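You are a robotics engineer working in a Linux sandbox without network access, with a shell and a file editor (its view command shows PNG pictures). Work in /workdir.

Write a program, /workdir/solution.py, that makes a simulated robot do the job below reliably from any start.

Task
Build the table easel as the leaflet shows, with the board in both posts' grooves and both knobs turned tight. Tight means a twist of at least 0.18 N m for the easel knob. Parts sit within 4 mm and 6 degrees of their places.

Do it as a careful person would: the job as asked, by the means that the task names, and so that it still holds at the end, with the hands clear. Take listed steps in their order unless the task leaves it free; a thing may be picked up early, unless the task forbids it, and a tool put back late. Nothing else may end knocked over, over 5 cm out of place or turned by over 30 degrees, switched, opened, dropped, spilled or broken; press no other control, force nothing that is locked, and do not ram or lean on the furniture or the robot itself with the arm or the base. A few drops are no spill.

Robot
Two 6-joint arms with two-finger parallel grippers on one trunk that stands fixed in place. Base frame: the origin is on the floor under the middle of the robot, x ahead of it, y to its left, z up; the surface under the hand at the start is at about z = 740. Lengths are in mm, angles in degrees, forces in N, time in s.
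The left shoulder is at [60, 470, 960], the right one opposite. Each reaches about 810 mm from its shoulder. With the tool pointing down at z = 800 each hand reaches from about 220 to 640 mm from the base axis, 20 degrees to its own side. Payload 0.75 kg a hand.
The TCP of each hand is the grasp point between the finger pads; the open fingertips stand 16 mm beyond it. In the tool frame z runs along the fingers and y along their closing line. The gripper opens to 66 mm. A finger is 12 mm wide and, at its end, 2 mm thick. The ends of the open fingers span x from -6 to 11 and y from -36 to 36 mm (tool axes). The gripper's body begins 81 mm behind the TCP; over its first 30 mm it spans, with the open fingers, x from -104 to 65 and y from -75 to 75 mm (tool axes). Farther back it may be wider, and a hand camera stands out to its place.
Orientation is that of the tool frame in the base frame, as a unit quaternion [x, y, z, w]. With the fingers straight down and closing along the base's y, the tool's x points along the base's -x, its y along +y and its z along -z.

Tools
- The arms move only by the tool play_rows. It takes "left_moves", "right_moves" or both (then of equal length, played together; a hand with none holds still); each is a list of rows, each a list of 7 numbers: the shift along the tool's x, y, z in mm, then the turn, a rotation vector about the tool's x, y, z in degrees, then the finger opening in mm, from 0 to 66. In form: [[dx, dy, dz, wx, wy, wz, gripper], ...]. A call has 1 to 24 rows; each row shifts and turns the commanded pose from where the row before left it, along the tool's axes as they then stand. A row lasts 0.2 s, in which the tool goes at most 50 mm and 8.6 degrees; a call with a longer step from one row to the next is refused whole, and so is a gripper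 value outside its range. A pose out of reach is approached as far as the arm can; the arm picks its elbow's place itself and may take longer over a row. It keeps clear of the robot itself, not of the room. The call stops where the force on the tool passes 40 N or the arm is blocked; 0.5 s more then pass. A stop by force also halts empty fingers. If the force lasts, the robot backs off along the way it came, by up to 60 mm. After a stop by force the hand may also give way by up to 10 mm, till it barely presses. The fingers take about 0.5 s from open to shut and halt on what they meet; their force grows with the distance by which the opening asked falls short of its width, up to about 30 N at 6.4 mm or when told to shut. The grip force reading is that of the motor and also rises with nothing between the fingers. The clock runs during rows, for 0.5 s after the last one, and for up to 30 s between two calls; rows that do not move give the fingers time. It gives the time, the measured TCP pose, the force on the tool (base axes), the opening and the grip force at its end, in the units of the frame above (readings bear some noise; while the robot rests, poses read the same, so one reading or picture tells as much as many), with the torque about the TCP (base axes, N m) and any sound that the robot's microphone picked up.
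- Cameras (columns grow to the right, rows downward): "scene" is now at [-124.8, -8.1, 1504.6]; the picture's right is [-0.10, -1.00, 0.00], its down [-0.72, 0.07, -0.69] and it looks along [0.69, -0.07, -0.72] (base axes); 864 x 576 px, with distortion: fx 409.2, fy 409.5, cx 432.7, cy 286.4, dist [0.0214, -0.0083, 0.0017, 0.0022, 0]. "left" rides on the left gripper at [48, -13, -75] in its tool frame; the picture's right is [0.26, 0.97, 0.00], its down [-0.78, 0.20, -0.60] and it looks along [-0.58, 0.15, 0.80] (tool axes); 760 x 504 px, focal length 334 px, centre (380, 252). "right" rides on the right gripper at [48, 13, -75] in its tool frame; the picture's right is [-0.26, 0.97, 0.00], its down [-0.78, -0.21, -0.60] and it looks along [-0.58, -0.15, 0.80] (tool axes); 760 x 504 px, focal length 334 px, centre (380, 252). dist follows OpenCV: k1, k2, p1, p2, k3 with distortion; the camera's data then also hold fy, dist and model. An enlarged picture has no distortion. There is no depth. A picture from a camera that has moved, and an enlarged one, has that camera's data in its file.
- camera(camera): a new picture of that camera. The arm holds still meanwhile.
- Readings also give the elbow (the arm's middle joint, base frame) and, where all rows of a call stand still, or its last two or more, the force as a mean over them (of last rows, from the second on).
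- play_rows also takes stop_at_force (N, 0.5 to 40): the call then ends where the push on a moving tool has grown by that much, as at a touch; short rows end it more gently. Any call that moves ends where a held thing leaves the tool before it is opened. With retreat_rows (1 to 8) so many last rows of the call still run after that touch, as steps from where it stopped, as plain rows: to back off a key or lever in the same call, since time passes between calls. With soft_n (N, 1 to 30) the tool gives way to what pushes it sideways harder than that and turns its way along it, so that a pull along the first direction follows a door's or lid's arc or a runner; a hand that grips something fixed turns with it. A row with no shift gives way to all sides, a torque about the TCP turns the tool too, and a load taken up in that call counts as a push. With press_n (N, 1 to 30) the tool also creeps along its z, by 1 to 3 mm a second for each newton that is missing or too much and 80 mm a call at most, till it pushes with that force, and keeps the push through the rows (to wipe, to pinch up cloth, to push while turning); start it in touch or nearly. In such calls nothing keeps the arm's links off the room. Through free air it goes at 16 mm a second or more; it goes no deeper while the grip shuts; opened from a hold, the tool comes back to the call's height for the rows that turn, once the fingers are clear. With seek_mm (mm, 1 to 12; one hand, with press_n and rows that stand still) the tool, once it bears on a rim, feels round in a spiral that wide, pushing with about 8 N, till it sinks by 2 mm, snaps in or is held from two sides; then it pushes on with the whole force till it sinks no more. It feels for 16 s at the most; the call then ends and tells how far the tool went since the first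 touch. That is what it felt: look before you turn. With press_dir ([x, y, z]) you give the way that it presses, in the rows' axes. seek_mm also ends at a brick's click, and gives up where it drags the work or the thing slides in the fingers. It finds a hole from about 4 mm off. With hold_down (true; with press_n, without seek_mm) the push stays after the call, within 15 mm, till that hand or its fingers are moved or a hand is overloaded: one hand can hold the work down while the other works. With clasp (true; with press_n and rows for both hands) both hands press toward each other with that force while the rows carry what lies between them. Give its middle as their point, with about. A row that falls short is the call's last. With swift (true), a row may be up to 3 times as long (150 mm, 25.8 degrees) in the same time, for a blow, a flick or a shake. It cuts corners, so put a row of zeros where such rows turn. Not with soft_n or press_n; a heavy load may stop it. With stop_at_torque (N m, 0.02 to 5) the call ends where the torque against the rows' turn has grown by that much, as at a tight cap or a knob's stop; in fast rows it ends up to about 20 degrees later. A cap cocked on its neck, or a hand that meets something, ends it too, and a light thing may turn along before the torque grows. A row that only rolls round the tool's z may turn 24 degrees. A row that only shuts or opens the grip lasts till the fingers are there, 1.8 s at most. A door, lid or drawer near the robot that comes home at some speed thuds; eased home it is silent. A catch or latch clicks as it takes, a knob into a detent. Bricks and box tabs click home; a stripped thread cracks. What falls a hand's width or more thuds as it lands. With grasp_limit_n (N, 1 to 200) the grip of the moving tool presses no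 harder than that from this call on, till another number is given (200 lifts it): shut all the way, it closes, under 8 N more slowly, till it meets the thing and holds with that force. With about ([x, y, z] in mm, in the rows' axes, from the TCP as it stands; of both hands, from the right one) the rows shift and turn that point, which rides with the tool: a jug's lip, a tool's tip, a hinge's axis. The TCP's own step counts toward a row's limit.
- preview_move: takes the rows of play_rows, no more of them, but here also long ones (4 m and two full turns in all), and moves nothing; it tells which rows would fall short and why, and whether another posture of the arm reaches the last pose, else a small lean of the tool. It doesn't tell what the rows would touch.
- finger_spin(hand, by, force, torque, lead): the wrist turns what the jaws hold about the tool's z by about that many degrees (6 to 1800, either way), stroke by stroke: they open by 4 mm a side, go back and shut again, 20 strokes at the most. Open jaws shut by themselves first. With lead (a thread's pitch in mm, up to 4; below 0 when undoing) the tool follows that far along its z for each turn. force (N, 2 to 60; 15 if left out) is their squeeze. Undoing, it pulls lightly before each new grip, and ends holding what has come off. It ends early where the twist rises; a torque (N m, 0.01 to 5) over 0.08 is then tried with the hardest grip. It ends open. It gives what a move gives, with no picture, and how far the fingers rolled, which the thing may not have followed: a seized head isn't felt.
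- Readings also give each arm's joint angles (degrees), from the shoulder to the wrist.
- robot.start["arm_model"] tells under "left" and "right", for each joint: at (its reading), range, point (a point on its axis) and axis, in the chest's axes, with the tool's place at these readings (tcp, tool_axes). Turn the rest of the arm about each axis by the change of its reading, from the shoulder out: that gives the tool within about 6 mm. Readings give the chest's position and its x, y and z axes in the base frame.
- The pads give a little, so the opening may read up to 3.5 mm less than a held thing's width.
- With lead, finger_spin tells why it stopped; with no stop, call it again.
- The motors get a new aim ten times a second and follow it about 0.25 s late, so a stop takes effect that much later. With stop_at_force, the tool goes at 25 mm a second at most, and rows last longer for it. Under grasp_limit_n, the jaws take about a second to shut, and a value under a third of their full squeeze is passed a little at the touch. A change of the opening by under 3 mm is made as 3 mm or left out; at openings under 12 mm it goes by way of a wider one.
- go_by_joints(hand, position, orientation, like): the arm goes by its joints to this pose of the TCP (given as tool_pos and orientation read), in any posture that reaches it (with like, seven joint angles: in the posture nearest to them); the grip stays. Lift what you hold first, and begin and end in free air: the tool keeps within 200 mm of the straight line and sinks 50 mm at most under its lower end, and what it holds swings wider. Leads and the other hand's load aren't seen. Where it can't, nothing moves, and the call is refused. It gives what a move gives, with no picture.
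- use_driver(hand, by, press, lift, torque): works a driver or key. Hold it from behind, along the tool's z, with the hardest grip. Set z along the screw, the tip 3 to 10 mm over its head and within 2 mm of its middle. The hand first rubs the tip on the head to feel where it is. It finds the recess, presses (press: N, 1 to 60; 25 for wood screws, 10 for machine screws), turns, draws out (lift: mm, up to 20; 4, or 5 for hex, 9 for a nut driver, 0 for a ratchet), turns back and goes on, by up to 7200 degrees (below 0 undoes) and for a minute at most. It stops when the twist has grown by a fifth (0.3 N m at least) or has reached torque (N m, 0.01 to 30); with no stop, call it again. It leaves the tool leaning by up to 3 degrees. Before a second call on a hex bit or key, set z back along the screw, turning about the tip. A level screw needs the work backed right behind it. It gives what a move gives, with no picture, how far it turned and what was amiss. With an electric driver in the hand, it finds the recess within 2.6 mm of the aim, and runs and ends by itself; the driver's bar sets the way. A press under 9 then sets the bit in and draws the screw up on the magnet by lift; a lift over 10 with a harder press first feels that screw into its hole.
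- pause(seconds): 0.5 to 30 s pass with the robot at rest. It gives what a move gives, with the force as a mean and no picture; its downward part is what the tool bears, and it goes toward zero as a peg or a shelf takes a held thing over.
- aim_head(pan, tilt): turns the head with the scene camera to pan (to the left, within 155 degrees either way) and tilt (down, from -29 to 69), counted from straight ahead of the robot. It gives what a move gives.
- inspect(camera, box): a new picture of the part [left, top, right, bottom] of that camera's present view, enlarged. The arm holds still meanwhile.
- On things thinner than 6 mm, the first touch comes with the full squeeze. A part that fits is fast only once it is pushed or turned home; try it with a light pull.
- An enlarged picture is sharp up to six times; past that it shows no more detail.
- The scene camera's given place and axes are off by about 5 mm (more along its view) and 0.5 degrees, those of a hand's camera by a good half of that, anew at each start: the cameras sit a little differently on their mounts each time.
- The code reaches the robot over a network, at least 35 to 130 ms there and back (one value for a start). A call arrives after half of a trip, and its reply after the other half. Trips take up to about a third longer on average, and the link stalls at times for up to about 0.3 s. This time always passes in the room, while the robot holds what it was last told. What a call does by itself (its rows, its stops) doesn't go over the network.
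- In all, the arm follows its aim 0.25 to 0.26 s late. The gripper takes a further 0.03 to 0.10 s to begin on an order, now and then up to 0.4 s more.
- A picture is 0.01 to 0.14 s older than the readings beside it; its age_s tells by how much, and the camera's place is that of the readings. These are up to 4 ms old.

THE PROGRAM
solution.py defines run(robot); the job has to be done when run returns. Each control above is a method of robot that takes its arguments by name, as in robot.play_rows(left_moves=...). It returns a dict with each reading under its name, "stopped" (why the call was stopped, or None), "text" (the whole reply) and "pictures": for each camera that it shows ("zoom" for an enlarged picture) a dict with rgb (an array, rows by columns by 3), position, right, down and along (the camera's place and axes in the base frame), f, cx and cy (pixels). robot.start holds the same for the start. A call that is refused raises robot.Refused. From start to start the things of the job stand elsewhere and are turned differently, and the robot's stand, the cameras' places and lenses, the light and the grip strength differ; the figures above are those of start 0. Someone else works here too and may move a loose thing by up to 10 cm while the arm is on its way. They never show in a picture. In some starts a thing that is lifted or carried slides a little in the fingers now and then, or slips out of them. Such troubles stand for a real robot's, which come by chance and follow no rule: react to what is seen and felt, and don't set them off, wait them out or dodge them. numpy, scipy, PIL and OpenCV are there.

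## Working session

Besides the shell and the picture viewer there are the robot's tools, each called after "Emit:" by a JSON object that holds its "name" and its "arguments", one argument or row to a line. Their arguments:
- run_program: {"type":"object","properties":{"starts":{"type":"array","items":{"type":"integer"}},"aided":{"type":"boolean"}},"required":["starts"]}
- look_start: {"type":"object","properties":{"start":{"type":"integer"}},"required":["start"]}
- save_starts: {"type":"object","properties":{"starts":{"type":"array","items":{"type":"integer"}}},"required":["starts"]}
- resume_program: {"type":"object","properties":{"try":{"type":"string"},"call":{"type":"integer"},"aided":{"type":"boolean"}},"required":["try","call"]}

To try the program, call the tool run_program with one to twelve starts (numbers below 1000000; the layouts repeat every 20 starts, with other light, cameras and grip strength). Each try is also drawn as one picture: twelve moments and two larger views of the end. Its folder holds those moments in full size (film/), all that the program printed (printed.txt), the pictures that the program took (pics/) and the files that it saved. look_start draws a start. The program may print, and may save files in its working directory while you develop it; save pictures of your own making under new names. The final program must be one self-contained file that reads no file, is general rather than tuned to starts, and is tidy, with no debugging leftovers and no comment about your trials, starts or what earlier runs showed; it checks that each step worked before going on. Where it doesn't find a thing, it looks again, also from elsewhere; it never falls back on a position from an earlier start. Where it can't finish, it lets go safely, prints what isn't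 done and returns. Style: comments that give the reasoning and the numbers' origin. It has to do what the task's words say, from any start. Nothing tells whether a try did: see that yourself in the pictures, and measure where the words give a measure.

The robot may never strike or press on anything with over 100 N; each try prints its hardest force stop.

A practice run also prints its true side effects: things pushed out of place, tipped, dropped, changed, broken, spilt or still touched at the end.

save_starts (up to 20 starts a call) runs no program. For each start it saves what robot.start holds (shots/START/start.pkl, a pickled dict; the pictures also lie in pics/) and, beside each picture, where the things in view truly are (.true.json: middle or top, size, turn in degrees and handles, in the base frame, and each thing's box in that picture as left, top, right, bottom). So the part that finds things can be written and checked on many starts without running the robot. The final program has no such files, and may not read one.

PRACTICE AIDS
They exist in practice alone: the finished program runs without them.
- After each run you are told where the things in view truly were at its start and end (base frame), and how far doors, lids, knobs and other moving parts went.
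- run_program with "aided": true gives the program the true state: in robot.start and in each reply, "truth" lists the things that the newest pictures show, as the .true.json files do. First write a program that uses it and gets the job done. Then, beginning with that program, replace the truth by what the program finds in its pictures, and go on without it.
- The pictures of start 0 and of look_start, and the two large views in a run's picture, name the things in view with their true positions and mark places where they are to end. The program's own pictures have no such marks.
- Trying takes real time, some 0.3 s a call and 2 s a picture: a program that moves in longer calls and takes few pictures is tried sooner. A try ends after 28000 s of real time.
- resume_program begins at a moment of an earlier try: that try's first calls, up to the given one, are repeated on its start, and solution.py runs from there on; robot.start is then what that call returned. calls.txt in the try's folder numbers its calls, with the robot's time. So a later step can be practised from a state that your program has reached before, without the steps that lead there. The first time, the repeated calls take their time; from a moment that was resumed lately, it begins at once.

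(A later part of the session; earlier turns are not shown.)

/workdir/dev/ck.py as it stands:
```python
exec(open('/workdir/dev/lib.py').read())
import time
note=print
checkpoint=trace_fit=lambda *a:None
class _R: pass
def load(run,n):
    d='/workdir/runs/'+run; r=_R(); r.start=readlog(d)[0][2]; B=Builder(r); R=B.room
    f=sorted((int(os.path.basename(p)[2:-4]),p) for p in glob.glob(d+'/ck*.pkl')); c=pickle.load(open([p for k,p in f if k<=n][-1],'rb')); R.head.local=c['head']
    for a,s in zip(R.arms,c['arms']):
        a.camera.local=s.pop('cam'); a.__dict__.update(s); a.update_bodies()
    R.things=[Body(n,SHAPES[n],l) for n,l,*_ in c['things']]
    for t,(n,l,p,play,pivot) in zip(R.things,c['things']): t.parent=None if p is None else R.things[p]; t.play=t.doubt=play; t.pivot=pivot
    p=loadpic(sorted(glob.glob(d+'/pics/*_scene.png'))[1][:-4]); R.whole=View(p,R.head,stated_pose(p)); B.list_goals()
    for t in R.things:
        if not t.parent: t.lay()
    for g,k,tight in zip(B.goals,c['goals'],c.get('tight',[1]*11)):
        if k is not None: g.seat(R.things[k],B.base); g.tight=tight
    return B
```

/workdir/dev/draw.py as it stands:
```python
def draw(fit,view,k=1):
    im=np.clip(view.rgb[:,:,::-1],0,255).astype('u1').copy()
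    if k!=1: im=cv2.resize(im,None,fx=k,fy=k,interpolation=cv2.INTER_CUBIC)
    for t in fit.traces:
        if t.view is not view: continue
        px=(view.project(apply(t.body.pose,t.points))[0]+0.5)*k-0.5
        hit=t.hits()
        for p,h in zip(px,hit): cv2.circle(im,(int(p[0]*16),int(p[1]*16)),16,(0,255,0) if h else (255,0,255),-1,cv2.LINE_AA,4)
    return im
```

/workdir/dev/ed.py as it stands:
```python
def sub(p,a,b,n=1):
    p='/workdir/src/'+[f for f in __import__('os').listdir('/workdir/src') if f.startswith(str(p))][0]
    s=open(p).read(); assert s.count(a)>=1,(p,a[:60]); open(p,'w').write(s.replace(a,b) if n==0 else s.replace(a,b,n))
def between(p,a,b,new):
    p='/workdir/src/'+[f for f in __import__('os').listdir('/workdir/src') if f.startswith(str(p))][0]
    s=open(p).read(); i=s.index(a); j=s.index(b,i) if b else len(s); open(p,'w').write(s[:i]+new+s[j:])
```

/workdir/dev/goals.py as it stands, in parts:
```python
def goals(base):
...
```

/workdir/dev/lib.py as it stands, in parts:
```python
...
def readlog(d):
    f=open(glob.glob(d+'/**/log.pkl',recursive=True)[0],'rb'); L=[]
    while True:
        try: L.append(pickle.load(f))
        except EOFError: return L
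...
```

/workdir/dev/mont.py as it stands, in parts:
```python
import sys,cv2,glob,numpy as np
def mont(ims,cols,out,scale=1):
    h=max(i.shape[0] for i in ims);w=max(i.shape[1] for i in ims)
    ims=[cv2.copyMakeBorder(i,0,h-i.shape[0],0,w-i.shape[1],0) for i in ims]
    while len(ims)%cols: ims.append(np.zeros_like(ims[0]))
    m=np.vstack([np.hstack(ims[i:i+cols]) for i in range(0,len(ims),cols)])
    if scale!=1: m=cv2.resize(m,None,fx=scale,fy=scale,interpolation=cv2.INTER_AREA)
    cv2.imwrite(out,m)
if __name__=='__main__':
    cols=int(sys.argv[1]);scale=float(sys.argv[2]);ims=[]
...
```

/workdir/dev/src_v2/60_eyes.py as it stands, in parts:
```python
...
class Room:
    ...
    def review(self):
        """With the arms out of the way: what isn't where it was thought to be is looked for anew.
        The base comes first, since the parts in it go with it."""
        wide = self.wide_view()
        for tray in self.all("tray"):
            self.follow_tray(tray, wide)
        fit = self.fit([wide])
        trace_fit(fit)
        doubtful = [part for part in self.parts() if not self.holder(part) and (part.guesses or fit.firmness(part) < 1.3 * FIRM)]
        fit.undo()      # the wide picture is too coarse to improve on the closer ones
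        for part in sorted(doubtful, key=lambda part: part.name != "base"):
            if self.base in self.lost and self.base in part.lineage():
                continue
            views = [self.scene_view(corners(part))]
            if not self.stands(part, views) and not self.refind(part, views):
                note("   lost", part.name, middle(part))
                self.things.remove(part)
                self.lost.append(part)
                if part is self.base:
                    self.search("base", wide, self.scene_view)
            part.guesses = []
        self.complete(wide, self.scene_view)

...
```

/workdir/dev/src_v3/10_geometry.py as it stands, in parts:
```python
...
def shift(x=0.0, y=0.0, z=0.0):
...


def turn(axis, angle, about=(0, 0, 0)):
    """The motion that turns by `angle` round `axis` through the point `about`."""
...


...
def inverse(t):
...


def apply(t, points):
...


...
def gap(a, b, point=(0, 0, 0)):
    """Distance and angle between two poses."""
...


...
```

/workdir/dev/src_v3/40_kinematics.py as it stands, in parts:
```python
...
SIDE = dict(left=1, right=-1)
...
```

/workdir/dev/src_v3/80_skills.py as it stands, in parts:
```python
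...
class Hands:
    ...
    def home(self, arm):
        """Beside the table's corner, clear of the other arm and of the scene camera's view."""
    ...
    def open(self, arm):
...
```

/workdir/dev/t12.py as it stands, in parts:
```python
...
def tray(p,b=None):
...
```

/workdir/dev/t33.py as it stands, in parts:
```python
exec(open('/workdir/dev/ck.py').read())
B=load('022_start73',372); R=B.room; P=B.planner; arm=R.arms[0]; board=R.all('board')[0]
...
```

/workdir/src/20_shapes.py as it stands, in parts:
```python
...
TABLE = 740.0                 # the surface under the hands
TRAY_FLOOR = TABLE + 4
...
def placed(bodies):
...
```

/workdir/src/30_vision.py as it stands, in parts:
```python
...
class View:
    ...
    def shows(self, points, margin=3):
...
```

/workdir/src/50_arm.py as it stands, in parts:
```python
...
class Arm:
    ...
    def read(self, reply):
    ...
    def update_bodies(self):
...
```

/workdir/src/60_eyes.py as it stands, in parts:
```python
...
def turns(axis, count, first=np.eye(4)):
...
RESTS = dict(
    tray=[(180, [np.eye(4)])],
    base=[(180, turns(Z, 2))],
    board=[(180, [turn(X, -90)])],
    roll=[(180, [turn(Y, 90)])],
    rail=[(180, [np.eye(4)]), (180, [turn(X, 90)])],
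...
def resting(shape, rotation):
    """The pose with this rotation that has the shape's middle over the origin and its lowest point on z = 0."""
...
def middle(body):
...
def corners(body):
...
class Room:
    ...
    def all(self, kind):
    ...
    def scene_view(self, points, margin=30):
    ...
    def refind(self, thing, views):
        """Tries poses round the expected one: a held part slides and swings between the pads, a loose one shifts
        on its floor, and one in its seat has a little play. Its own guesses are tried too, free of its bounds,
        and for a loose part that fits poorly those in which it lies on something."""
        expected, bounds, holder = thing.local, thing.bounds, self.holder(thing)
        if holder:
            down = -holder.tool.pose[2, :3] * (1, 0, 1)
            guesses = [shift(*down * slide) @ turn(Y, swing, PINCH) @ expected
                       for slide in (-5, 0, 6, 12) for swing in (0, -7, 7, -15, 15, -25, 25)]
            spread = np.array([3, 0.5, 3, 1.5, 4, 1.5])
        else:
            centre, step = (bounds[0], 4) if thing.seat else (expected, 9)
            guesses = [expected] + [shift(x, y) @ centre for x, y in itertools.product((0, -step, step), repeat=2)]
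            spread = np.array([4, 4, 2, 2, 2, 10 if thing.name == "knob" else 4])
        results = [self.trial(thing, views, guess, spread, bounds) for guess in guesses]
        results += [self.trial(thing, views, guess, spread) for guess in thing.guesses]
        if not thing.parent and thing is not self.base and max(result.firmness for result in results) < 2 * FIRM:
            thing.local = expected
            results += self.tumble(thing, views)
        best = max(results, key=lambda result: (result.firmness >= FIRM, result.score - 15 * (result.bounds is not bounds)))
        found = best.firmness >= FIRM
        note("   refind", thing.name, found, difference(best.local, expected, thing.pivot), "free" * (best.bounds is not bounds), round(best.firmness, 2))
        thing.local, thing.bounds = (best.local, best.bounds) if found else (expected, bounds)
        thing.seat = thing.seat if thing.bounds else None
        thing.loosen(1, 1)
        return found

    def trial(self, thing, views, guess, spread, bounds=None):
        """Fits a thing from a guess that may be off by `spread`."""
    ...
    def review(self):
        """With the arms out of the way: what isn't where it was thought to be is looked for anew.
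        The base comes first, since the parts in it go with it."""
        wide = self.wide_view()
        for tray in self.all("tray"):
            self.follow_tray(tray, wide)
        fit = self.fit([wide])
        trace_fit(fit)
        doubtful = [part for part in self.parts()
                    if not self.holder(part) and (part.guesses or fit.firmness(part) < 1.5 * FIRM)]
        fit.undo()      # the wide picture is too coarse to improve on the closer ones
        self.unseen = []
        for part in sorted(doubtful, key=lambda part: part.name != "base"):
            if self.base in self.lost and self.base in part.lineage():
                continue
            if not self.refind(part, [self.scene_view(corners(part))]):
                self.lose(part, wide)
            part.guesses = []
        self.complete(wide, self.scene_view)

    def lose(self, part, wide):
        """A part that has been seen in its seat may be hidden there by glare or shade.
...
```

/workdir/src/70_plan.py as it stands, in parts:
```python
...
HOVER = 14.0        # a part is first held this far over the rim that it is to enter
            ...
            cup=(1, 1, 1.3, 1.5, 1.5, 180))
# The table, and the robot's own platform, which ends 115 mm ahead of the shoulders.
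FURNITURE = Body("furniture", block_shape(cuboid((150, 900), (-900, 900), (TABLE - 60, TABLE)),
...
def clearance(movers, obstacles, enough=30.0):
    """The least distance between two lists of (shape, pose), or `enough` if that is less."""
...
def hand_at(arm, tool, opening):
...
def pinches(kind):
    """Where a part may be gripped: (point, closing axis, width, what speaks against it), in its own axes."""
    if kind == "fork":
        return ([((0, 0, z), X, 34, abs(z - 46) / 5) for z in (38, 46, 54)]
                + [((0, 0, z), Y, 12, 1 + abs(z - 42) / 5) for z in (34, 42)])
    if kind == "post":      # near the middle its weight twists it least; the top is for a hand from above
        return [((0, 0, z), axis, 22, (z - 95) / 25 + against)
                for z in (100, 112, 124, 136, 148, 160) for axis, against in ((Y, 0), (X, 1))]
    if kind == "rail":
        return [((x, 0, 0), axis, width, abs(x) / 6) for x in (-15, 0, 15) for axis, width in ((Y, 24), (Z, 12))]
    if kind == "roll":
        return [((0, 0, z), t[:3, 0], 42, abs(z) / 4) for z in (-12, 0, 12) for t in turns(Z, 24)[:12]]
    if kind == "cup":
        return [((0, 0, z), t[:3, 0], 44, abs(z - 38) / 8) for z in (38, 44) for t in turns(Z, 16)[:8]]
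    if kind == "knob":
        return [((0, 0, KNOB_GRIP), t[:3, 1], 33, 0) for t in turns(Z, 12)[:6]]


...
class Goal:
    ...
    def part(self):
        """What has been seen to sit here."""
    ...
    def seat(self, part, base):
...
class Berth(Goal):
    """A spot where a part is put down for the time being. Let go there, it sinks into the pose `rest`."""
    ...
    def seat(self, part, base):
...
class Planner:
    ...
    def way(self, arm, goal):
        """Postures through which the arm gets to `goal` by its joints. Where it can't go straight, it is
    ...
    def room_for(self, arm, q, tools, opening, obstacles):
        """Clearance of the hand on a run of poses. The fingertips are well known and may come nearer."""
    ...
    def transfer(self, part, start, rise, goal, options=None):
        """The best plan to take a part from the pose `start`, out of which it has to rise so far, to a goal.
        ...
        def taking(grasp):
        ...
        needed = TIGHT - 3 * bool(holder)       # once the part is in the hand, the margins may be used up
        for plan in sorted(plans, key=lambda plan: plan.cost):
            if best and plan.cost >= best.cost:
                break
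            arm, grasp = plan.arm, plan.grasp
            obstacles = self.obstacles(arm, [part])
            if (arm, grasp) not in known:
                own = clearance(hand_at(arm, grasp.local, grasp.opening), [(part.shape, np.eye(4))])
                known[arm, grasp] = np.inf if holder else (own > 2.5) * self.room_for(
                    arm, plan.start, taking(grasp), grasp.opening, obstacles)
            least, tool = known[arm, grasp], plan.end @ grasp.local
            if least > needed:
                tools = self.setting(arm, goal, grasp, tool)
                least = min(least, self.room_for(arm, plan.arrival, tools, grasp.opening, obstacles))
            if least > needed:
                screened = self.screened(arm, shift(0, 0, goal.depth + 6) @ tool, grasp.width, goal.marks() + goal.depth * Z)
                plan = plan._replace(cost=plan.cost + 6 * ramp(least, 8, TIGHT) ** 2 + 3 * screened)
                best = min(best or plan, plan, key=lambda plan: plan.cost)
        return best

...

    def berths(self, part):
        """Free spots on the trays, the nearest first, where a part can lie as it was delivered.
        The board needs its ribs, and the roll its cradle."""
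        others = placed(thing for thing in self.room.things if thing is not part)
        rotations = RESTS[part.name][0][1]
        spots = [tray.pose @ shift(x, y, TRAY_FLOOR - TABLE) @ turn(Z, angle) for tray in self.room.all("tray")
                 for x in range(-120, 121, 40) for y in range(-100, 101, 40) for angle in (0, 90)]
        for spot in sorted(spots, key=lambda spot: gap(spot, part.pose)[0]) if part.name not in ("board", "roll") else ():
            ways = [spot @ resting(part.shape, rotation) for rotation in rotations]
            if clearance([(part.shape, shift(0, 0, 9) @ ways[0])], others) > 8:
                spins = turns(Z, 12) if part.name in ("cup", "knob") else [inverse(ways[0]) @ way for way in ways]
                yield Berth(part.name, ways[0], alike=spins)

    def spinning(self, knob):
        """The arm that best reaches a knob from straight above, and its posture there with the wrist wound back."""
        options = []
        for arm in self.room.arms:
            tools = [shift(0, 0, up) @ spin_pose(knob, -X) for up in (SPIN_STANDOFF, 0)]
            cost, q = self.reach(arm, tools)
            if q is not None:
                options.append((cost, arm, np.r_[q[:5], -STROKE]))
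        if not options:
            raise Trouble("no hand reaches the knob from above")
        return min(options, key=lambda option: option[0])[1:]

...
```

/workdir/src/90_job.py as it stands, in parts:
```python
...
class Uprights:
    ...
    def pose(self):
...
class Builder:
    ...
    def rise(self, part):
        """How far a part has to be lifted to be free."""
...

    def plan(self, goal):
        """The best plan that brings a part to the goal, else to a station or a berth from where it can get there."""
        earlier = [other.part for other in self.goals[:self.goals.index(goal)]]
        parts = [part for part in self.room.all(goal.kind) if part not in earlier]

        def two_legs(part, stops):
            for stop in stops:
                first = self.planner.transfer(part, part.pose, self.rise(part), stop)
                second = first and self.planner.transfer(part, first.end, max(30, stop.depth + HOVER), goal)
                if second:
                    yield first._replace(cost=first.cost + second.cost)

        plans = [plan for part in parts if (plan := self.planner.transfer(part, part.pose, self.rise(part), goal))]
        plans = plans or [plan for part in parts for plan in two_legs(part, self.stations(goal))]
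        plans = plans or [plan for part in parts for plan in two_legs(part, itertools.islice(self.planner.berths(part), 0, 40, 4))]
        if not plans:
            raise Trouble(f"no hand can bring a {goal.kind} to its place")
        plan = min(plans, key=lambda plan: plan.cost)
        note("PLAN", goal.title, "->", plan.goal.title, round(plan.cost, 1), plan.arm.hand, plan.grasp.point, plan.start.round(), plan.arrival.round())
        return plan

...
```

```bash
cd /workdir; cat > dev/t41.py <<'E'
exec(open('/workdir/dev/lib.py').read())
import re
R=[]
for d in sorted(glob.glob('/workdir/runs/02[23]_start*')):
    L=readlog(d); prev=None
    for l in open(d+'/notes.txt'):
        m=re.match(r'\[(\d+)\]\s+(\S+)\s*(.*)',l)
        if not m: continue
        n,k,rest=m.groups(); V=[[float(x) for x in g.split()] for g in re.findall(r'\[([-\d.\se+]+)\]',rest)]
        if k=='nudge' and prev not in('settled','seen_low') :
            n=int(n); name,kw,r=L[n]; h='left' if 'left_moves' in kw else 'right'; s=SIDE[h]
            q=np.array(r[h+'_joint angles'])[[0,1,3,4,5,6]]*np.array([-s,1,1,-s,1,-s])
            R.append(np.r_[V[0],V[1],q,len(kw[h+'_moves']),n,int(d.split('start')[1]),s])
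        prev='seen_low' if k=='seen' and 0 else k
        if k=='pressed': prev='seen_low'
        if k in('fit','seen') and last=='seen_low': prev='seen_low'
        last=prev
R=np.array(R); np.save('/workdir/dev/nudges.npy',R); print(R.shape)
S,M,Q=R[:,:6],R[:,6:12],R[:,12:18]
for j in range(6):
    print('joint',j)
    for lo,hi in((-9,-.6),(-.6,-.3),(-.3,-.001),(-.001,.001),(.001,.3),(.3,.6),(.6,9)):
        k=(S[:,j]>lo)&(S[:,j]<=hi)
        if k.sum(): print('   step %.1f..%.1f n=%d miss mean %.2f sd %.2f'%(lo,hi,k.sum(),M[k,j].mean(),M[k,j].std()))
for lo,hi in((0,45),(45,60),(60,80),(80,180)):
    k=(Q[:,2]>lo)&(Q[:,2]<=hi); print('elbow',lo,hi,k.sum(),M[k].std(0))
E
python3 dev/t41.py
```

```text
(1451, 22)
joint 0
   step -9.0..-0.6 n=1 miss mean 0.06 sd 0.00
   step -0.6..-0.3 n=14 miss mean 0.04 sd 0.19
   step -0.3..-0.0 n=421 miss mean 0.01 sd 0.09
   step -0.0..0.0 n=544 miss mean -0.00 sd 0.02
   step 0.0..0.3 n=465 miss mean -0.01 sd 0.09
   step 0.3..0.6 n=5 miss mean 0.00 sd 0.12
   step 0.6..9.0 n=1 miss mean -0.15 sd 0.00
joint 1
   step -9.0..-0.6 n=18 miss mean 0.12 sd 0.28
   step -0.6..-0.3 n=102 miss mean 0.06 sd 0.22
   step -0.3..-0.0 n=297 miss mean -0.01 sd 0.17
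   step -0.0..0.0 n=383 miss mean -0.01 sd 0.05
   step 0.0..0.3 n=388 miss mean 0.01 sd 0.17
   step 0.3..0.6 n=192 miss mean -0.01 sd 0.20
   step 0.6..9.0 n=71 miss mean -0.06 sd 0.21
joint 2
   step -9.0..-0.6 n=93 miss mean 0.04 sd 0.38
   step -0.6..-0.3 n=213 miss mean 0.00 sd 0.29
   step -0.3..-0.0 n=375 miss mean -0.03 sd 0.21
   step -0.0..0.0 n=244 miss mean -0.00 sd 0.16
   step 0.0..0.3 n=298 miss mean 0.03 sd 0.23
   step 0.3..0.6 n=160 miss mean 0.04 sd 0.28
   step 0.6..9.0 n=68 miss mean 0.00 sd 0.33
joint 3
   step -9.0..-0.6 n=11 miss mean 0.26 sd 0.57
   step -0.6..-0.3 n=9 miss mean 0.06 sd 0.25
   step -0.0..0.0 n=1409 miss mean -0.00 sd 0.17
   step 0.3..0.6 n=7 miss mean -0.05 sd 0.55
   step 0.6..9.0 n=15 miss mean -0.26 sd 0.49
joint 4
   step -9.0..-0.6 n=32 miss mean 0.03 sd 0.30
   step -0.6..-0.3 n=10 miss mean 0.20 sd 0.25
   step -0.3..-0.0 n=3 miss mean 0.05 sd 0.09
   step -0.0..0.0 n=1382 miss mean -0.01 sd 0.27
   step 0.0..0.3 n=6 miss mean -0.06 sd 0.12
   step 0.3..0.6 n=4 miss mean -0.19 sd 0.09
   step 0.6..9.0 n=14 miss mean -0.24 sd 0.35
joint 5
   step -9.0..-0.6 n=12 miss mean 0.27 sd 0.49
   step -0.6..-0.3 n=58 miss mean 0.07 sd 0.17
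   step -0.3..-0.0 n=19 miss mean 0.03 sd 0.21
   step -0.0..0.0 n=1247 miss mean -0.03 sd 0.20
   step 0.0..0.3 n=19 miss mean 0.02 sd 0.20
   step 0.3..0.6 n=74 miss mean -0.07 sd 0.20
   step 0.6..9.0 n=22 miss mean -0.20 sd 0.38
elbow 0 45 87 [0.08 0.26 0.44 0.12 0.44 0.11]
elbow 45 60 362 [0.05 0.19 0.32 0.15 0.34 0.12]
elbow 60 80 571 [0.07 0.13 0.21 0.15 0.24 0.22]
elbow 80 180 431 [0.09 0.14 0.17 0.26 0.19 0.26]
```

```bash
cd /workdir; cat > dev/t42.py <<'E'
import numpy as np
np.set_printoptions(precision=2,suppress=True,linewidth=200)
R=np.load('/workdir/dev/nudges.npy'); S,M,Q=R[:,:6],R[:,6:12],R[:,12:18]
k=(Q[:,2]<70)&(S[:,4]==0)&(S[:,3]==0)
prev=np.r_[np.zeros((1,6)),M[:-1]]*(np.r_[0,np.diff(R[:,19])]==1)[:,None]
prevS=np.r_[np.zeros((1,6)),S[:-1]]*(np.r_[0,np.diff(R[:,19])]==1)[:,None]
print(k.sum()); print(np.corrcoef(M[k].T))
for j in (1,2,4):
    A=np.c_[S[k][:,[0,1,2]],np.sign(S[k][:,[0,1,2]]),prev[k][:,[1,2,4]],np.sign(prevS[k][:,[1,2]]),np.ones(k.sum())]
    c=np.linalg.lstsq(A,M[k,j],rcond=None)[0]; print(j,c,M[k,j].std(),(M[k,j]-A@c).std())
for s1 in(-1,0,1):
  for s2 in(-1,0,1):
    kk=k&(np.sign(S[:,1])==s1)&(np.sign(S[:,2])==s2)
    if kk.sum()>3: print(s1,s2,kk.sum(),M[kk].mean(0),M[kk].std(0))
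E
python3 dev/t42.py
```

```text
738
[[ 1.   -0.02  0.01 -0.11  0.    0.12]
 [-0.02  1.   -0.45 -0.01  0.05  0.02]
 [ 0.01 -0.45  1.    0.03 -0.33 -0.01]
 [-0.11 -0.01  0.03  1.   -0.06 -0.4 ]
 [ 0.    0.05 -0.33 -0.06  1.    0.  ]
 [ 0.12  0.02 -0.01 -0.4   0.    1.  ]]
1 [ 0.11 -0.35 -0.23 -0.01  0.05  0.05  0.09 -0.12 -0.02 -0.02 -0.01  0.02] 0.1870438623174323 0.17581099144290185
2 [ 0.12  0.07 -0.19 -0.02  0.    0.09  0.26  0.11 -0.27  0.01 -0.07 -0.01] 0.3067548304585444 0.2873614374368589
4 [-0.35 -0.22  0.07  0.02  0.09  0.01 -0.29  0.2  -0.26 -0.08  0.    0.01] 0.3202086247930667 0.28709079866638515
-1 -1 32 [-0.01  0.03 -0.02  0.02  0.11 -0.04] [0.07 0.21 0.33 0.11 0.4  0.1 ]
-1 0 33 [-0.    0.04  0.04 -0.02 -0.07  0.02] [0.04 0.17 0.13 0.14 0.26 0.08]
-1 1 167 [ 0.01  0.06  0.08  0.01  0.01 -0.01] [0.05 0.21 0.31 0.12 0.32 0.13]
0 -1 74 [-0.02 -0.02 -0.04 -0.02 -0.03  0.03] [0.05 0.05 0.28 0.21 0.28 0.16]
0 0 15 [-0.02 -0.01  0.01  0.07 -0.01 -0.05] [0.08 0.02 0.07 0.24 0.23 0.11]
0 1 75 [ 0.    0.01  0.04  0.01  0.08 -0.02] [0.07 0.09 0.3  0.16 0.26 0.21]
1 -1 249 [-0.    0.01 -0.04 -0.   -0.05 -0.02] [0.06 0.22 0.33 0.15 0.33 0.15]
1 0 48 [-0.01 -0.01 -0.02  0.01  0.12 -0.05] [0.07 0.18 0.32 0.18 0.36 0.19]
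1 1 45 [ 0.01 -0.01  0.04 -0.04  0.01 -0.04] [0.08 0.13 0.24 0.13 0.29 0.22]
```

```bash
cd /workdir; cat src/30_vision.py
```

```text
# ---------------------------------------------------------------------------
# Vision: the shapes' edges are fitted to the edges in one or more pictures.
# ---------------------------------------------------------------------------

def likeness(colour, rgb):
    """How much pixels look like a material, 0 to 1. Ratios of the channels are used, since they
    outlast shade and exposure; the bounds lie midway between the kit's colours."""
    log = np.log(rgb + 8.0)
    r, b, level = log[..., 0] - log[..., 1], log[..., 2] - log[..., 1], rgb.max(-1)
    if colour == "wood":
        return ramp(r - b, 0.16, 0.3) * ramp(r, 0.0, 0.07) * ramp(r, 0.6, 0.45) * ramp(b, -0.95, -0.75) * ramp(b, -0.05, -0.12)
    if colour == "blue":
        return ramp(b, 0.22, 0.36) * ramp(r, 0.15, 0.05) * ramp(b + r, -0.02, 0.08)
    if colour == "green":
        return ramp(r, -0.1, -0.2) * ramp(b, -0.03, -0.12)
    if colour == "yellow":
        return ramp(b, -0.6, -0.8) * ramp(r, 0.7, 0.5) * ramp(r + 0.42 * b, 0.0, -0.1)
    if colour == "red":
        return ramp(r, 0.25, 0.4) * ramp(r + 1.2 * b, 0.05, 0.2)
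    if colour == "white":
        return ramp(np.abs(r - b), 0.2, 0.1) * ramp(np.abs(r + b), 0.3, 0.2) * ramp(level, 50, 75)
    if colour == "tray":
        return ramp(b - r, 0.08, 0.15) * ramp(b, 0.36, 0.25) * ramp(b, -0.06, 0.0) * ramp(level, 45, 70)
    if colour == "black":
        return ramp(level, 85, 60) * ramp(np.abs(r - b), 0.45, 0.3) * ramp(np.abs(r + b), 0.45, 0.3)
    return np.ones(r.shape)


def white_balance(rgb):
    """Gains that make the commonest pale colour, which is the table's, grey."""
    pixels = np.asarray(rgb, float)[::3, ::3].reshape(-1, 3)
    log = np.log(pixels[(pixels.max(1) > 90) & (pixels.max(1) < 245)] + 1)
    tints, tint = log - log.mean(1, keepdims=True), np.zeros(3)
    for width in (0.15, 0.1, 0.06, 0.04, 0.04, 0.04):
        near = np.exp(-0.5 * ((tints - tint) ** 2).sum(1) / width ** 2)
        tint = near @ tints / (near.sum() + 1e-9)
    return np.exp(-tint)


class View:
    """A picture, and the body that carries the camera at `offset`."""

    def __init__(self, picture, carrier, offset=np.eye(4), balance=(1, 1, 1)):
        self.carrier, self.offset = carrier, offset
        self.rgb = cv2.GaussianBlur(np.asarray(picture["rgb"], np.float32), (0, 0), 0.7) * np.float32(balance)
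        self.size = np.array(self.rgb.shape[1::-1])
        self.focal = np.array([picture["f"], picture.get("fy", picture["f"])], float)
        self.centre = np.array([picture["cx"], picture["cy"]], float) - 0.5    # pixels count from their corners
        self.dist = np.r_[np.ravel(picture.get("dist", [])), np.zeros(5)][:5]

    @property
    def pose(self):
        return self.carrier.pose @ self.offset

    def project(self, points):
        """Pixels and depths of points in the room."""
        q = apply(inverse(self.pose), points)
        depth = q[..., 2]
        x, y = (np.clip(q[..., k] / np.maximum(depth, 1.0), -1.8, 1.8) for k in (0, 1))
        k1, k2, p1, p2, k3 = self.dist
        rr = x * x + y * y
        radial = 1 + rr * (k1 + rr * (k2 + rr * k3))
        bent = np.stack([x * radial + 2 * p1 * x * y + p2 * (rr + 2 * x * x),
                         y * radial + p1 * (rr + 2 * y * y) + 2 * p2 * x * y], -1)
        return bent * self.focal + self.centre, depth

    def shows(self, points, margin=3):
        pixels, depth = self.project(points)
        return (depth > 15) & np.all((pixels > margin) & (pixels < self.size - 1 - margin), -1)

    def may_show(self, body):
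        pixels, depth = self.project(apply(body.pose, body.shape.middle))
        reach = 1.5 * self.focal[0] * (body.shape.radius + 15) / max(depth, 1)
        return depth > -body.shape.radius and (depth < body.shape.radius or np.all((pixels > -reach) & (pixels < self.size + reach)))

    def on_plane(self, pixels, height):
        """Where the rays through these pixels meet a level plane."""
        flat = cv2.undistortPoints(((np.reshape(pixels, (-1, 1, 2)) - self.centre) / self.focal), np.eye(3), self.dist)
        rays = np.c_[flat[:, 0], np.ones(len(flat))] @ self.pose[:3, :3].T
        eye = self.pose[:3, 3]
        return eye + rays * ((height - eye[2]) / np.minimum(rays[:, 2], -1e-3))[:, None]

    def sample(self, pixels):
        flat = np.asarray(pixels, np.float32).reshape(len(pixels), -1, 2)
        return cv2.remap(self.rgb, flat, None, cv2.INTER_LINEAR, borderMode=cv2.BORDER_REPLICATE).reshape(*pixels.shape[:-1], 3)


def stated_pose(picture):
    axes = np.array([picture["right"], picture["down"], picture["along"]], float).T
    return pose(Rotation.from_matrix(axes).as_matrix(), picture["position"])


def hidden(points, eye, screens):
    """Which points of the room are covered by one of a list of (shape, pose)."""
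    covered = np.zeros(len(points), bool)
    rays = unit(points - eye)
    for shape, where in screens:
        back = inverse(where)
        local_eye, local_points, local_rays = apply(back, eye), apply(back, points), rays @ back[:3, :3].T
        for solid in shape.solids:
            to_middle = solid.middle - local_eye
            near = ~covered & (to_middle @ to_middle - (local_rays @ to_middle) ** 2 < solid.radius ** 2)
            if near.any() and solid.distance(local_eye) > 0:
                covered[near] = solid.hides(local_points[near], local_eye)
    return covered


def gradients(points, directions, body, reference, free):
    """How far points of a body go in these directions, as seen from the body `reference`,
    for each mm or degree that one of the `free` bodies moves."""
    result = np.zeros((len(points), len(free), 6))
    for k, mover in enumerate(free):
        sign = (mover in body.lineage()) - (mover in reference.lineage())
        if sign:
            axes = mover.parent.pose[:3, :3] if mover.parent else np.eye(3)
            lever = points - apply(mover.pose, mover.pivot)
            result[:, k] = sign * np.c_[directions @ axes, np.radians(np.cross(lever, directions) @ axes)]
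    return result.reshape(len(points), -1)


class Trace:
    """The edges of one body that one view should show, and the edges found near them."""
    KEPT = 4      # rival edges kept for each point

    def __init__(self, view, body, others):
        self.view, self.body, self.others = view, body, others
        s, where = body.shape, body.pose
        eye = view.pose[:3, 3]
        sight = unit(apply(inverse(where), eye) - s.points)
        facing1, facing2 = (sight * s.normal1).sum(1), (sight * s.normal2).sum(1)
        contour = (facing1 > 0) != (facing2 > 0)
        crease = (facing1 > 0.15) & (facing2 > 0.15) & s.sharp
        # A face seen almost edge-on merges with the contour beside it, so it gives no crease.
        use = np.flatnonzero((contour | crease) & (np.abs((sight * s.tangents).sum(1)) < 0.95))
        across = unit(np.cross(sight[use], s.tangents[use]))
        across *= np.where((across * (s.normal1 + s.normal2)[use]).sum(1) < 0, -1, 1)[:, None]
        # Of a chamfer's two edges the contour is the outer one; a crease is taken midway between them.
        first = ((s.inward1 - s.inward2)[use] * across).sum(1) > 0
        share = np.where(contour[use], first, 0.5)[:, None]
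        points = s.points[use] + s.chamfers[use, None] * (share * s.inward1[use] + (1 - share) * s.inward2[use])
        # Close to the lens, a fraction of a mm in the pose moves an edge across many pixels.
        seen = view.shows(apply(where, points), 5) & (np.linalg.norm(apply(where, points) - eye, axis=1) > 35)
        seen[seen] = ~hidden(apply(where, (s.points[use] + 0.3 * across)[seen]), eye, placed(others))
        use, self.points, self.across = use[seen], points[seen], across[seen]
        self.contour, self.rim, self.colours = contour[use], s.rims[use], s.colours[use]
        self.pixels, depth = view.project(apply(where, self.points))
        self.scale = view.focal[0] / depth
        along = view.project(apply(where, self.points + 0.5 * s.tangents[use]))[0] - self.pixels
        outward = view.project(apply(where, self.points + 0.5 * self.across))[0] - self.pixels
        self.along = unit(along)
        self.normal = self.along[:, ::-1] * (1, -1)
        self.normal *= np.where((self.normal * outward).sum(1) < 0, -1, 1)[:, None]
        self.lengths = s.lengths[use] * np.minimum(1, 2 * np.linalg.norm(along, axis=1) / self.scale)

    def __len__(self):
        return len(self.points)

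    def search(self, reach):
        """Keeps the strongest edges within `reach` pixels; those with the body's colour on the inside count most."""
        steps = np.arange(-int(reach) - 4, int(reach) + 5)
        line = self.pixels[:, None] + self.normal[:, None] * steps[:, None]
        strip = sum(self.view.sample(line + self.along[:, None] * k) for k in (-2, 0, 2)) / 3
        slope = np.linalg.norm(strip[:, 2:] - strip[:, :-2], axis=-1)
        inner, outer = strip[:, 1:-7], strip[:, 7:-1]
        inside, outside = np.zeros(inner.shape[:2]), np.zeros(inner.shape[:2])
        for colour in set(self.colours):
            rows = self.colours == colour
            inside[rows], outside[rows] = likeness(colour, inner[rows]), likeness(colour, outer[rows])
        before, here, after = slope[:, 2:-4], slope[:, 3:-3], slope[:, 4:-2]
        contrast = np.linalg.norm(outer - inner, axis=-1) / (np.linalg.norm(outer + inner, axis=-1) / 2 + 40)
        own_beyond = (self.rim | ~self.contour)[:, None]
        strength = inside * np.where(own_beyond, 0.7 * outside, 1 - 0.55 * outside)
        if self.body.shape.colour != "black":
            strength *= 1 - 0.6 * likeness("black", outer) * ~own_beyond    # may be a finger's edge instead
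            strength = np.maximum(strength, 0.16)       # glare and deep shade take the colour away
        strength *= ramp(contrast, 0.035, 0.2)
        strength *= (here >= before) & (here > after) & (here > 2.5) * (here > 0.15 * np.linalg.norm(outer - inner, axis=-1))
        best = np.argsort(-strength, axis=1)[:, :self.KEPT]
        fine = np.clip((before - after) / (2 * np.minimum(before - 2 * here + after, -1e-3)), -0.5, 0.5)
        self.offsets = np.take_along_axis(steps[4:-4] + fine, best, 1)
        self.strengths = np.take_along_axis(strength, best, 1)

    def misses(self):
        """Pixels from each predicted edge to its rivals, at the bodies' present poses."""
        now = self.view.project(apply(self.body.pose, self.points))[0]
        return self.offsets - ((now - self.pixels) * self.normal).sum(1)[:, None]

    def hits(self):
        return ((np.abs(self.misses()) < 2.2 * self.noise()[:, None]) & (self.strengths > 0.1)).any(1)

    def jacobian(self, free):
        """Pixels that each edge point moves outward for each mm or degree that a free body moves."""
        points = apply(self.body.pose, self.points)
        camera = self.view.pose
        q = apply(inverse(camera), points)
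        pull = np.c_[self.normal, -(self.normal * q[:, :2]).sum(1) / q[:, 2]] * (self.view.focal[0] / q[:, 2:])
        return gradients(points, pull @ camera[:3, :3].T, self.body, self.view.carrier, free)

    def faint(self):
        """The edges that have the same colour on both sides. They show only where the light falls differently."""
        eye, colour = self.view.pose[:3, 3], self.body.shape.colour
        beyond = eye + 5 * (apply(self.body.pose, self.points + self.across) - eye)
        return ~self.contour | hidden(beyond, eye, placed(body for body in self.others if body.shape.colour == colour))

    def noise(self):
        """Pixels by which a true edge may miss: 0.5 px of the picture and 0.2 mm of the shape."""
        return np.hypot(0.5, 0.2 * self.scale)


class Fit:
    """Moves the free bodies, within their doubt, till the subjects' edges lie on those in the views.

    Each edge point is drawn to all its rivals by their strength and nearness; the nearness that
    counts shrinks from the whole doubt to the picture's noise, so wrong edges drop out."""
    CORRELATED = 10.0     # mm of an edge whose errors go together and count as one measurement
    TIE = 0.4             # mm by which a 6 mm stud may be off the middle of its 7 mm hole

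    def __init__(self, views, subjects, free, others=()):
        self.free, self.starts = free, [body.local for body in free]
        others = list(dict.fromkeys([*subjects, *others]))
        self.prior = self.covariance = block_diag(*[body.doubt for body in free])
        pairs = [(v, b) for v in views for b in subjects if v.may_show(b)]
        spread, last = 1.0, False
        while not last:
            self.traces = [t for t in (Trace(v, b, others) for v, b in pairs) if len(t) > 3]
            jacobians = [t.jacobian(free) for t in self.traces]
            loose = [spread * np.sqrt((j @ self.prior * j).sum(1)) for j in jacobians]
            widths = [np.hypot(each, 1.3 * t.noise()) for t, each in zip(self.traces, loose)]
            for t, width in zip(self.traces, widths):
                t.search(np.clip(2.5 * width.max(), 4, 90))
            for shrink in (1, 0.8, 0.65, 0.5):
                self.step(jacobians, [width * shrink for width in widths])
            last = all(np.median(each / t.noise()) < 1.2 for t, each in zip(self.traces, loose))
            spread *= 0.55

    def step(self, jacobians, widths):
        normal = np.linalg.inv(self.prior)
        pull = -normal @ np.concatenate([self.moved(body) for body in self.free])
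        for t, jacobian, width in zip(self.traces, jacobians, widths):
            width = np.maximum(width, 1.3 * t.noise())
            misses = t.misses()
            belief = t.strengths * np.exp(-0.5 * (misses / width[:, None]) ** 2)
            total = belief.sum(1)
            weight = total / (total + 0.15) * t.lengths / self.CORRELATED / np.maximum(t.noise(), 0.4 * width) ** 2
            normal += jacobian.T @ (jacobian * weight[:, None])
            pull += jacobian.T @ (weight * (belief * misses).sum(1) / (total + 1e-9))
        for body in self.free:
            for point, post, there in body.ties:
                if body.seat and post.seat and post in self.free:
                    spot = apply(body.pose, point)
                    jacobian = gradients(np.array([spot, spot]), np.array([X, Y]), body, post, self.free) / self.TIE
                    normal += jacobian.T @ jacobian
                    pull += jacobian.T @ (apply(post.pose, there) - spot)[:2] / self.TIE
        self.covariance = np.linalg.inv(normal)
        for body, step in zip(self.free, (self.covariance @ pull).reshape(-1, 6)):
            body.local = twist(step, apply(body.local, body.pivot)) @ body.local
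            body.confine()

    def moved(self, body):
        return difference(body.local, self.starts[self.free.index(body)], body.pivot)

    def undo(self):
        for body, start in zip(self.free, self.starts):
            body.local = start

    def lengths(self, bodies, views=None):
        """Millimetres of the bodies' edges that the pictures bear out, and that they should."""
        traces = [t for t in self.traces if t.body in bodies and t.view in (views or [t.view])]
        return sum(t.lengths[t.hits()].sum() for t in traces), sum(t.lengths.sum() for t in traces)

    def support(self, bodies, views=None):
        """The share that is borne out. Less than 60 mm of edge say little, and count as borne out."""
        found, expected = self.lengths(bodies, views)
        return 1 - (expected - found) / max(expected, 60)

    def score(self, *bodies):
        """Edges found less edges missed, to choose between poses."""
        found, expected = self.lengths(bodies)
        return found - 1.5 * (expected - found)

    def firmness(self, body):
        """The share of the body's edges that is borne out, in the direction where it is least: a post that
        has slid along itself still fits with its long edges, but not with its ends. A few mm of edge say little,
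        and so does a faint one that is missing."""
        found, expected = 5 * np.eye(3), 5 * np.eye(3)
        for t in (t for t in self.traces if t.body is body):
            across = t.normal @ t.view.pose[:3, :2].T
            expected += across.T @ (across * (t.lengths * np.maximum(~t.faint(), 0.3 + 0.7 * t.hits()))[:, None])
            found += across.T @ (across * (t.lengths * t.hits())[:, None])
        return np.linalg.eigvals(np.linalg.solve(expected, found)).real.min()

    def doubt(self, body):
        """The covariance that is left in a free body's pose."""
        k = 6 * self.free.index(body)
        return self.covariance[k:k + 6, k:k + 6]


def silhouette(shape, where, eye, height):
    """A shape's convex outline as seen from `eye`, cast on a level plane."""
    rays = apply(where, shape.bulk) - eye
    cast = eye[:2] + rays[:, :2] * ((height - eye[2]) / rays[:, 2:])
    return cv2.convexHull(cast.astype(np.float32))[:, 0]


def sightings(view, shape, rest, floor, period, area, known=()):
    """Places (score, x, y, turn) where a shape, resting in the pose `rest`, fills a patch of its colour.

    The picture is laid flat at the height of the shape's middle, 2 mm to a cell, and the silhouette is
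    slid over each patch in all turns. Its inside should be of that colour and a band round it not."""
    cell = 2.0
    corners = apply(rest, shape.corners)
    height = floor + corners[:, 2].max() / 2
    low = np.array(area[0], float)
    xs, ys = np.meshgrid(*[np.arange(a, b, cell) for a, b in zip(*area)])
    grid = np.stack([xs, ys, np.full_like(xs, height)], -1)
    mask = np.float32(likeness(shape.colour, view.sample(view.project(grid)[0])) * view.shows(grid, 1))
    eye = view.pose[:3, 3]
    for body in known:
        if body.shape.colour == shape.colour:
            cv2.fillConvexPoly(mask, np.int32((silhouette(body.shape, body.pose, eye, height) - low) / cell + 0.5), 0.0)
    reach = int(shape.radius * 1.3 / cell) + 8
    count, _, boxes, _ = cv2.connectedComponentsWithStats(np.uint8(mask > 0.6))
    padded = np.pad(mask, reach)
    found = []
    for left, top, width, depth, size in boxes[1:count]:
        middle = low + cell * np.array([left + width / 2, top + depth / 2])
        patch = padded[top:top + depth + 2 * reach, left:left + width + 2 * reach]
        for angle in np.arange(0, period, min(period, max(4, 400 / shape.radius))):
            outline = silhouette(shape, shift(*middle, floor) @ turn(Z, angle) @ rest, eye, height) - middle
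            inside = cv2.fillConvexPoly(np.zeros((2 * reach + 1,) * 2, np.float32), np.int32(outline / cell + reach + 0.5), 1.0)
            if size < 0.3 * inside.sum():
                break
            band = cv2.dilate(inside, np.ones((9, 9))) - inside
            scores = cv2.matchTemplate(patch, inside / inside.sum() - 0.7 * band / band.sum(), cv2.TM_CCORR)
            _, score, _, (column, row) = cv2.minMaxLoc(scores)
            found.append((score, *(low + cell * np.array([left + column, top + row])), angle))
    best = []
    for sighting in sorted(found, reverse=True):
        if sighting[0] > 0.4 and all(np.hypot(*np.subtract(sighting, other)[1:3]) > 20 for other in best):
            best.append(sighting)
    return best
```

```bash
cd /workdir; cp -r src dev/src_v4; cat > dev/e1.py <<'E'
exec(open('/workdir/dev/ed.py').read())
# 1. guesses are looked at where they lie, and need real support
sub(60,'''        results += [self.trial(thing, views, guess, spread) for guess in thing.guesses]
''','''        results += [result for guess in thing.guesses if (result := self.trial(thing, views, guess, spread)).support > 0.5]
''')
sub(60,'''            if not self.refind(part, [self.scene_view(corners(part))]):
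                self.lose(part, wide)
''','''            views = [self.scene_view(corners(part))]
            for guess in part.guesses:
                points = apply(part.pose @ inverse(part.local) @ guess, part.shape.corners)
                if not any(view.shows(points).all() for view in views):
                    views.append(self.scene_view(points))
            if not self.refind(part, views):
                self.lose(part, wide)
''')
# 3. the fingers' way from open to shut
sub(70,'''                known[arm, grasp] = np.inf if holder else (own > 2.5) * self.room_for(
                    arm, plan.start, taking(grasp), grasp.opening, obstacles)
''','''                known[arm, grasp] = np.inf if holder else (own > 2.5) * self.room_for(
                    arm, plan.start, taking(grasp), grasp.opening, obstacles)
                if not holder and not isinstance(grasp, Scoop):      # a tray's rim may lie between finger and part
                    shut = hand_at(arm, start @ grasp.local, grasp.width + 2)[1:]
                    known[arm, grasp] = min(known[arm, grasp], clearance(shut, obstacles, 8) + 2)
''')
between(70,'    def berths(self, part):','    def spinning(','''    def berths(self, part, lying=False):
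        """Free spots on the trays, the nearest first and 100 mm apart, where a part can rest as it was delivered,
        or a round one `lying` on its side, turned in any way. The board needs its ribs, and the roll its cradle."""
        if part.name not in SPINS:
            return []
        others = placed(thing for thing in self.room.things if thing is not part)
        rest = resting(part.shape, turn(Y, 90) if lying else RESTS[part.name][0][1][0])
        headings = turns(Z, 8) if lying or part.name not in ("cup", "knob") else [np.eye(4)]
        spots = [tray.pose @ shift(x, y, TRAY_FLOOR - TABLE) for tray in self.room.all("tray")
                 for x in range(-120, 121, 30) for y in range(-90, 91, 30)]
        spots.sort(key=lambda spot: gap(spot, part.pose)[0])
        found = []
        for spin in headings:
            taken = []
            for where in (spot @ spin @ rest for spot in spots):
                if (all(gap(where, other)[0] > 100 for other in taken)
                        and clearance([(part.shape, shift(0, 0, 13) @ where)], others, 13) > 12):
                    taken.append(where)
            found += taken[:4]
        found.sort(key=lambda where: gap(where, part.pose, part.shape.middle)[0])
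        return [Berth(part.name, where, alike=SPINS[part.name]) for where in found]

''')
sub(70,'''# The table, and the robot's own platform''','''# The turns about its own axes after which a part lies just as well.
SPINS = dict(fork=turns(Z, 2), post=turns(Z, 4), rail=turns(X, 2), cup=turns(Z, 16), knob=turns(Z, 12))
# The table, and the robot's own platform''')
between(90,'    def plan(self, goal):','        if not plans:','''    def routes(self, part, start, rise, stops, *further):
        """First legs of the ways that take a part to one of the `stops`, and on to one of each `further` list."""
        for stop in stops:
            first = self.planner.transfer(part, start, rise, stop)
            if first and not further:
                yield first
            elif first and (rest := next(self.routes(part, first.end, max(30, stop.depth + HOVER), *further), None)):
                yield first._replace(cost=first.cost + rest.cost)

    def plan(self, goal):
        """The best plan that brings a part to the goal, with as few stops on the way as can be.
        One that has fallen may have to be laid down otherwise first, a round one perhaps on its side."""
        earlier = [other.part for other in self.goals[:self.goals.index(goal)]]
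        parts = [part for part in self.room.all(goal.kind) if part not in earlier]

        def itineraries(part):
            stations = self.stations(goal)
            yield []
            yield [stations]
            berths = self.planner.berths(part)
            yield [berths]
            yield [self.planner.berths(part, lying=True), berths] if goal.kind in ("cup", "knob") else [berths, stations]

        plans = []
        for choices in zip(*map(itineraries, parts)):
            plans = [plan for part, stops in zip(parts, choices) if all(stops) for plan in
                     itertools.islice(self.routes(part, part.pose, self.rise(part), *stops, [goal]), 3)]
            if plans:
                break
''')
sub(70,'''        return ([((0, 0, z), X, 34, abs(z - 46) / 5) for z in (38, 46, 54)]
                + [((0, 0, z), Y, 12, 1 + abs(z - 42) / 5) for z in (34, 42)])''','''        return ([((0, 0, z), X, 34, abs(z - 46) / 5) for z in (12, 26, 38, 46, 54)]
                + [((0, 0, z), Y, 12, 1 + abs(z - 42) / 5) for z in (34, 42)])''')
sub(70,'''        return [((0, 0, z), axis, 22, (z - 95) / 25 + against)
                for z in (100, 112, 124, 136, 148, 160)''','''        return [((0, 0, z), axis, 22, max((z - 95) / 25, (100 - z) / 8) + against)
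                for z in (65, 100, 112, 124, 136, 148, 160)''')
sub(70,'for x in (-15, 0, 15) for axis','for x in (-40, -15, 0, 15, 40) for axis')
sub(70,'for z in (-12, 0, 12) for t in','for z in (-30, -12, 0, 12, 30) for t in')
E
python3 dev/e1.py; cat > dev/t43.py <<'E'
exec(open('/workdir/dev/ck.py').read())
for run,n in [(a.split(':')[0],int(a.split(':')[1])) for a in sys.argv[1:]]:
    B=load('023_start'+run,n)
    notes=[l for l in open('/workdir/runs/023_start%s/notes.txt'%run) if 'no hand' in l and int(l[1:l.index(']')])>=n-12]
    kind=notes[0].split('bring a ')[1].split()[0]
    goal=next(g for g in B.goals if g.kind==kind and not g.part)
    for a in B.room.arms: a.q=B.hands.home(a); a.update_bodies()
    print('==',run,n,goal.title,[(middle(p).round(),p.pose[:3,2].round(1)) for p in B.room.all(kind) if not p.seat])
    cnt=[0]; tr=B.planner.transfer
    def T(*a): cnt[0]+=1; return tr(*a)
    B.planner.transfer=T
    for leg in range(4):
        t=time.time(); cnt[0]=0
        try: p=B.plan(goal)
        except Trouble as e: print(e,round(time.time()-t),cnt); break
        print('   ',round(time.time()-t),'s',cnt,apply(p.end,p.part.shape.middle).round(),p.end[:3,2].round(1),flush=True)
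        if p.goal is goal: break
        p.part.pose=p.end; p.goal.seat(p.part,B.base)
E
(timeout 550 python3 dev/t43.py 92:820 94:108 94:192 94:275 > dev/o1.txt 2>&1 &) ; timeout 550 python3 dev/t43.py 95:940 99:146 99:732 81:114 81:230; cat dev/o1.txt
```

```text
== 95 940 left cup [(array([355., 224., 771.]), array([-0.,  0., -1.]))]
PLAN left cup -> tray 10.1 left [ 0.  0. 38.] [-21.  22. 116. -38.  51. -58.] [-13.  47.  95. -43.  85. 150.]
    142 s [20] [369. 269. 766.] [-0.7 -0.7  0. ]
PLAN left cup -> left cup 21.0 left [ 0.  0. 44.] [ -67.   33.  114.   55.   65. -145.] [-58.  16. 128.  67.  -9. 124.]
    3 s [1] [287.  83. 775.] [-0.  0.  1.]
== 99 146 left fork [(array([441., 175., 746.]), array([ 0.6, -0.8, -0. ]))]
PLAN left fork -> tray 16.2 left [-0.   -2.55 26.  ] [ -35.   28.  105.  -11.   32. -149.] [-26.  30. 108. -10.  55. -13.]
    18 s [7] [352. 294. 750.] [-1.   0.1 -0. ]
PLAN left fork -> left fork 7.9 left [-0.04 -2.94 45.99] [-60.  23. 153. -61. -48.   7.] [-31.  27. 107. -64.  38. -69.]
    2 s [1] [407. 121. 783.] [-0. -0.  1.]
== 99 732 left cup [(array([586., 389., 766.]), array([-0., -1., -0.]))]
no hand can bring a cup to its place 34 [37]
== 81 114 right fork [(array([368., 207., 749.]), array([1. , 0.1, 0. ])), (array([368., 183., 765.]), array([1. , 0.2, 0. ]))]
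no hand can bring a fork to its place 50 [20]
== 81 230 right post [(array([ 572., -204.,  755.]), array([0.8, 0.6, 0. ]))]
PLAN right post -> tray 16.6 right [ 0.  0. 65.] [ 25.  36.  90.   5.  33. -12.] [  24.   52.   64.    7.   81. -154.]
    15 s [14] [ 470. -246.  755.] [-1. -0. -0.]
PLAN right post -> socket 5.4 right [  0.   0. 136.] [ 35.  23. 112. -10.  35.  45.] [  30.   23.  128.  -69.  -69. -148.]
    10 s [7] [339. -99. 838.] [-0. -0.  1.]
PLAN right post -> right post 1.2 right [  0.   0. 124.] [ 54.  21.  77.  -2.  81. -32.] [ 53.  23.  86.  -2.  70. 148.]
    2 s [1] [339. -99. 838.] [-0. -0.  1.]
== 92 820 right knob [(array([ 353., -147.,  755.]), array([-0.,  0., -1.]))]
PLAN right knob -> tray 10.5 right [ 0.   -0.   11.82] [  23.   37.  108.   62.   58. -140.] [ 35.  45.  85.  -7.  87. -10.]
    78 s [71] [ 366. -293.  758.] [-0.7 -0.7 -0. ]
PLAN right knob -> right knob 1.9 right [ 0.  0. 13.] [ 30.  18. 119.  -0.  42. -17.] [ 71.  30. 107.  75. -79. 136.]
    0 s [1] [404. -87. 957.] [0. 0. 1.]
== 94 108 right fork [(array([334., 180., 750.]), array([ 1. , -0.2,  0. ])), (array([357., 219., 750.]), array([ 1. , -0.2,  0. ]))]
no hand can bring a fork to its place 33 [8]
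== 94 192 right post [(array([ 525., -204.,  751.]), array([ 1. ,  0.1, -0. ]))]
no hand can bring a post to its place 11 [8]
== 94 275 left cup [(array([331., 339., 766.]), array([-0.9,  0.4, -0. ]))]
PLAN left cup -> tray 7.6 left [ 0.  0. 38.] [-24.  10. 131.  -1.  41.  -1.] [-28.  28. 110.   8.  64. -72.]
    110 s [14] [350. 342. 764.] [-0.8 -0.6  0. ]
PLAN left cup -> left cup 23.4 left [ 0.  0. 44.] [ -60.   25.  134. -116.  -55.   25.] [ -55.   18.  125. -107.    9.  -64.]
    3 s [1] [286.  64. 775.] [-0. -0.  1.]
```

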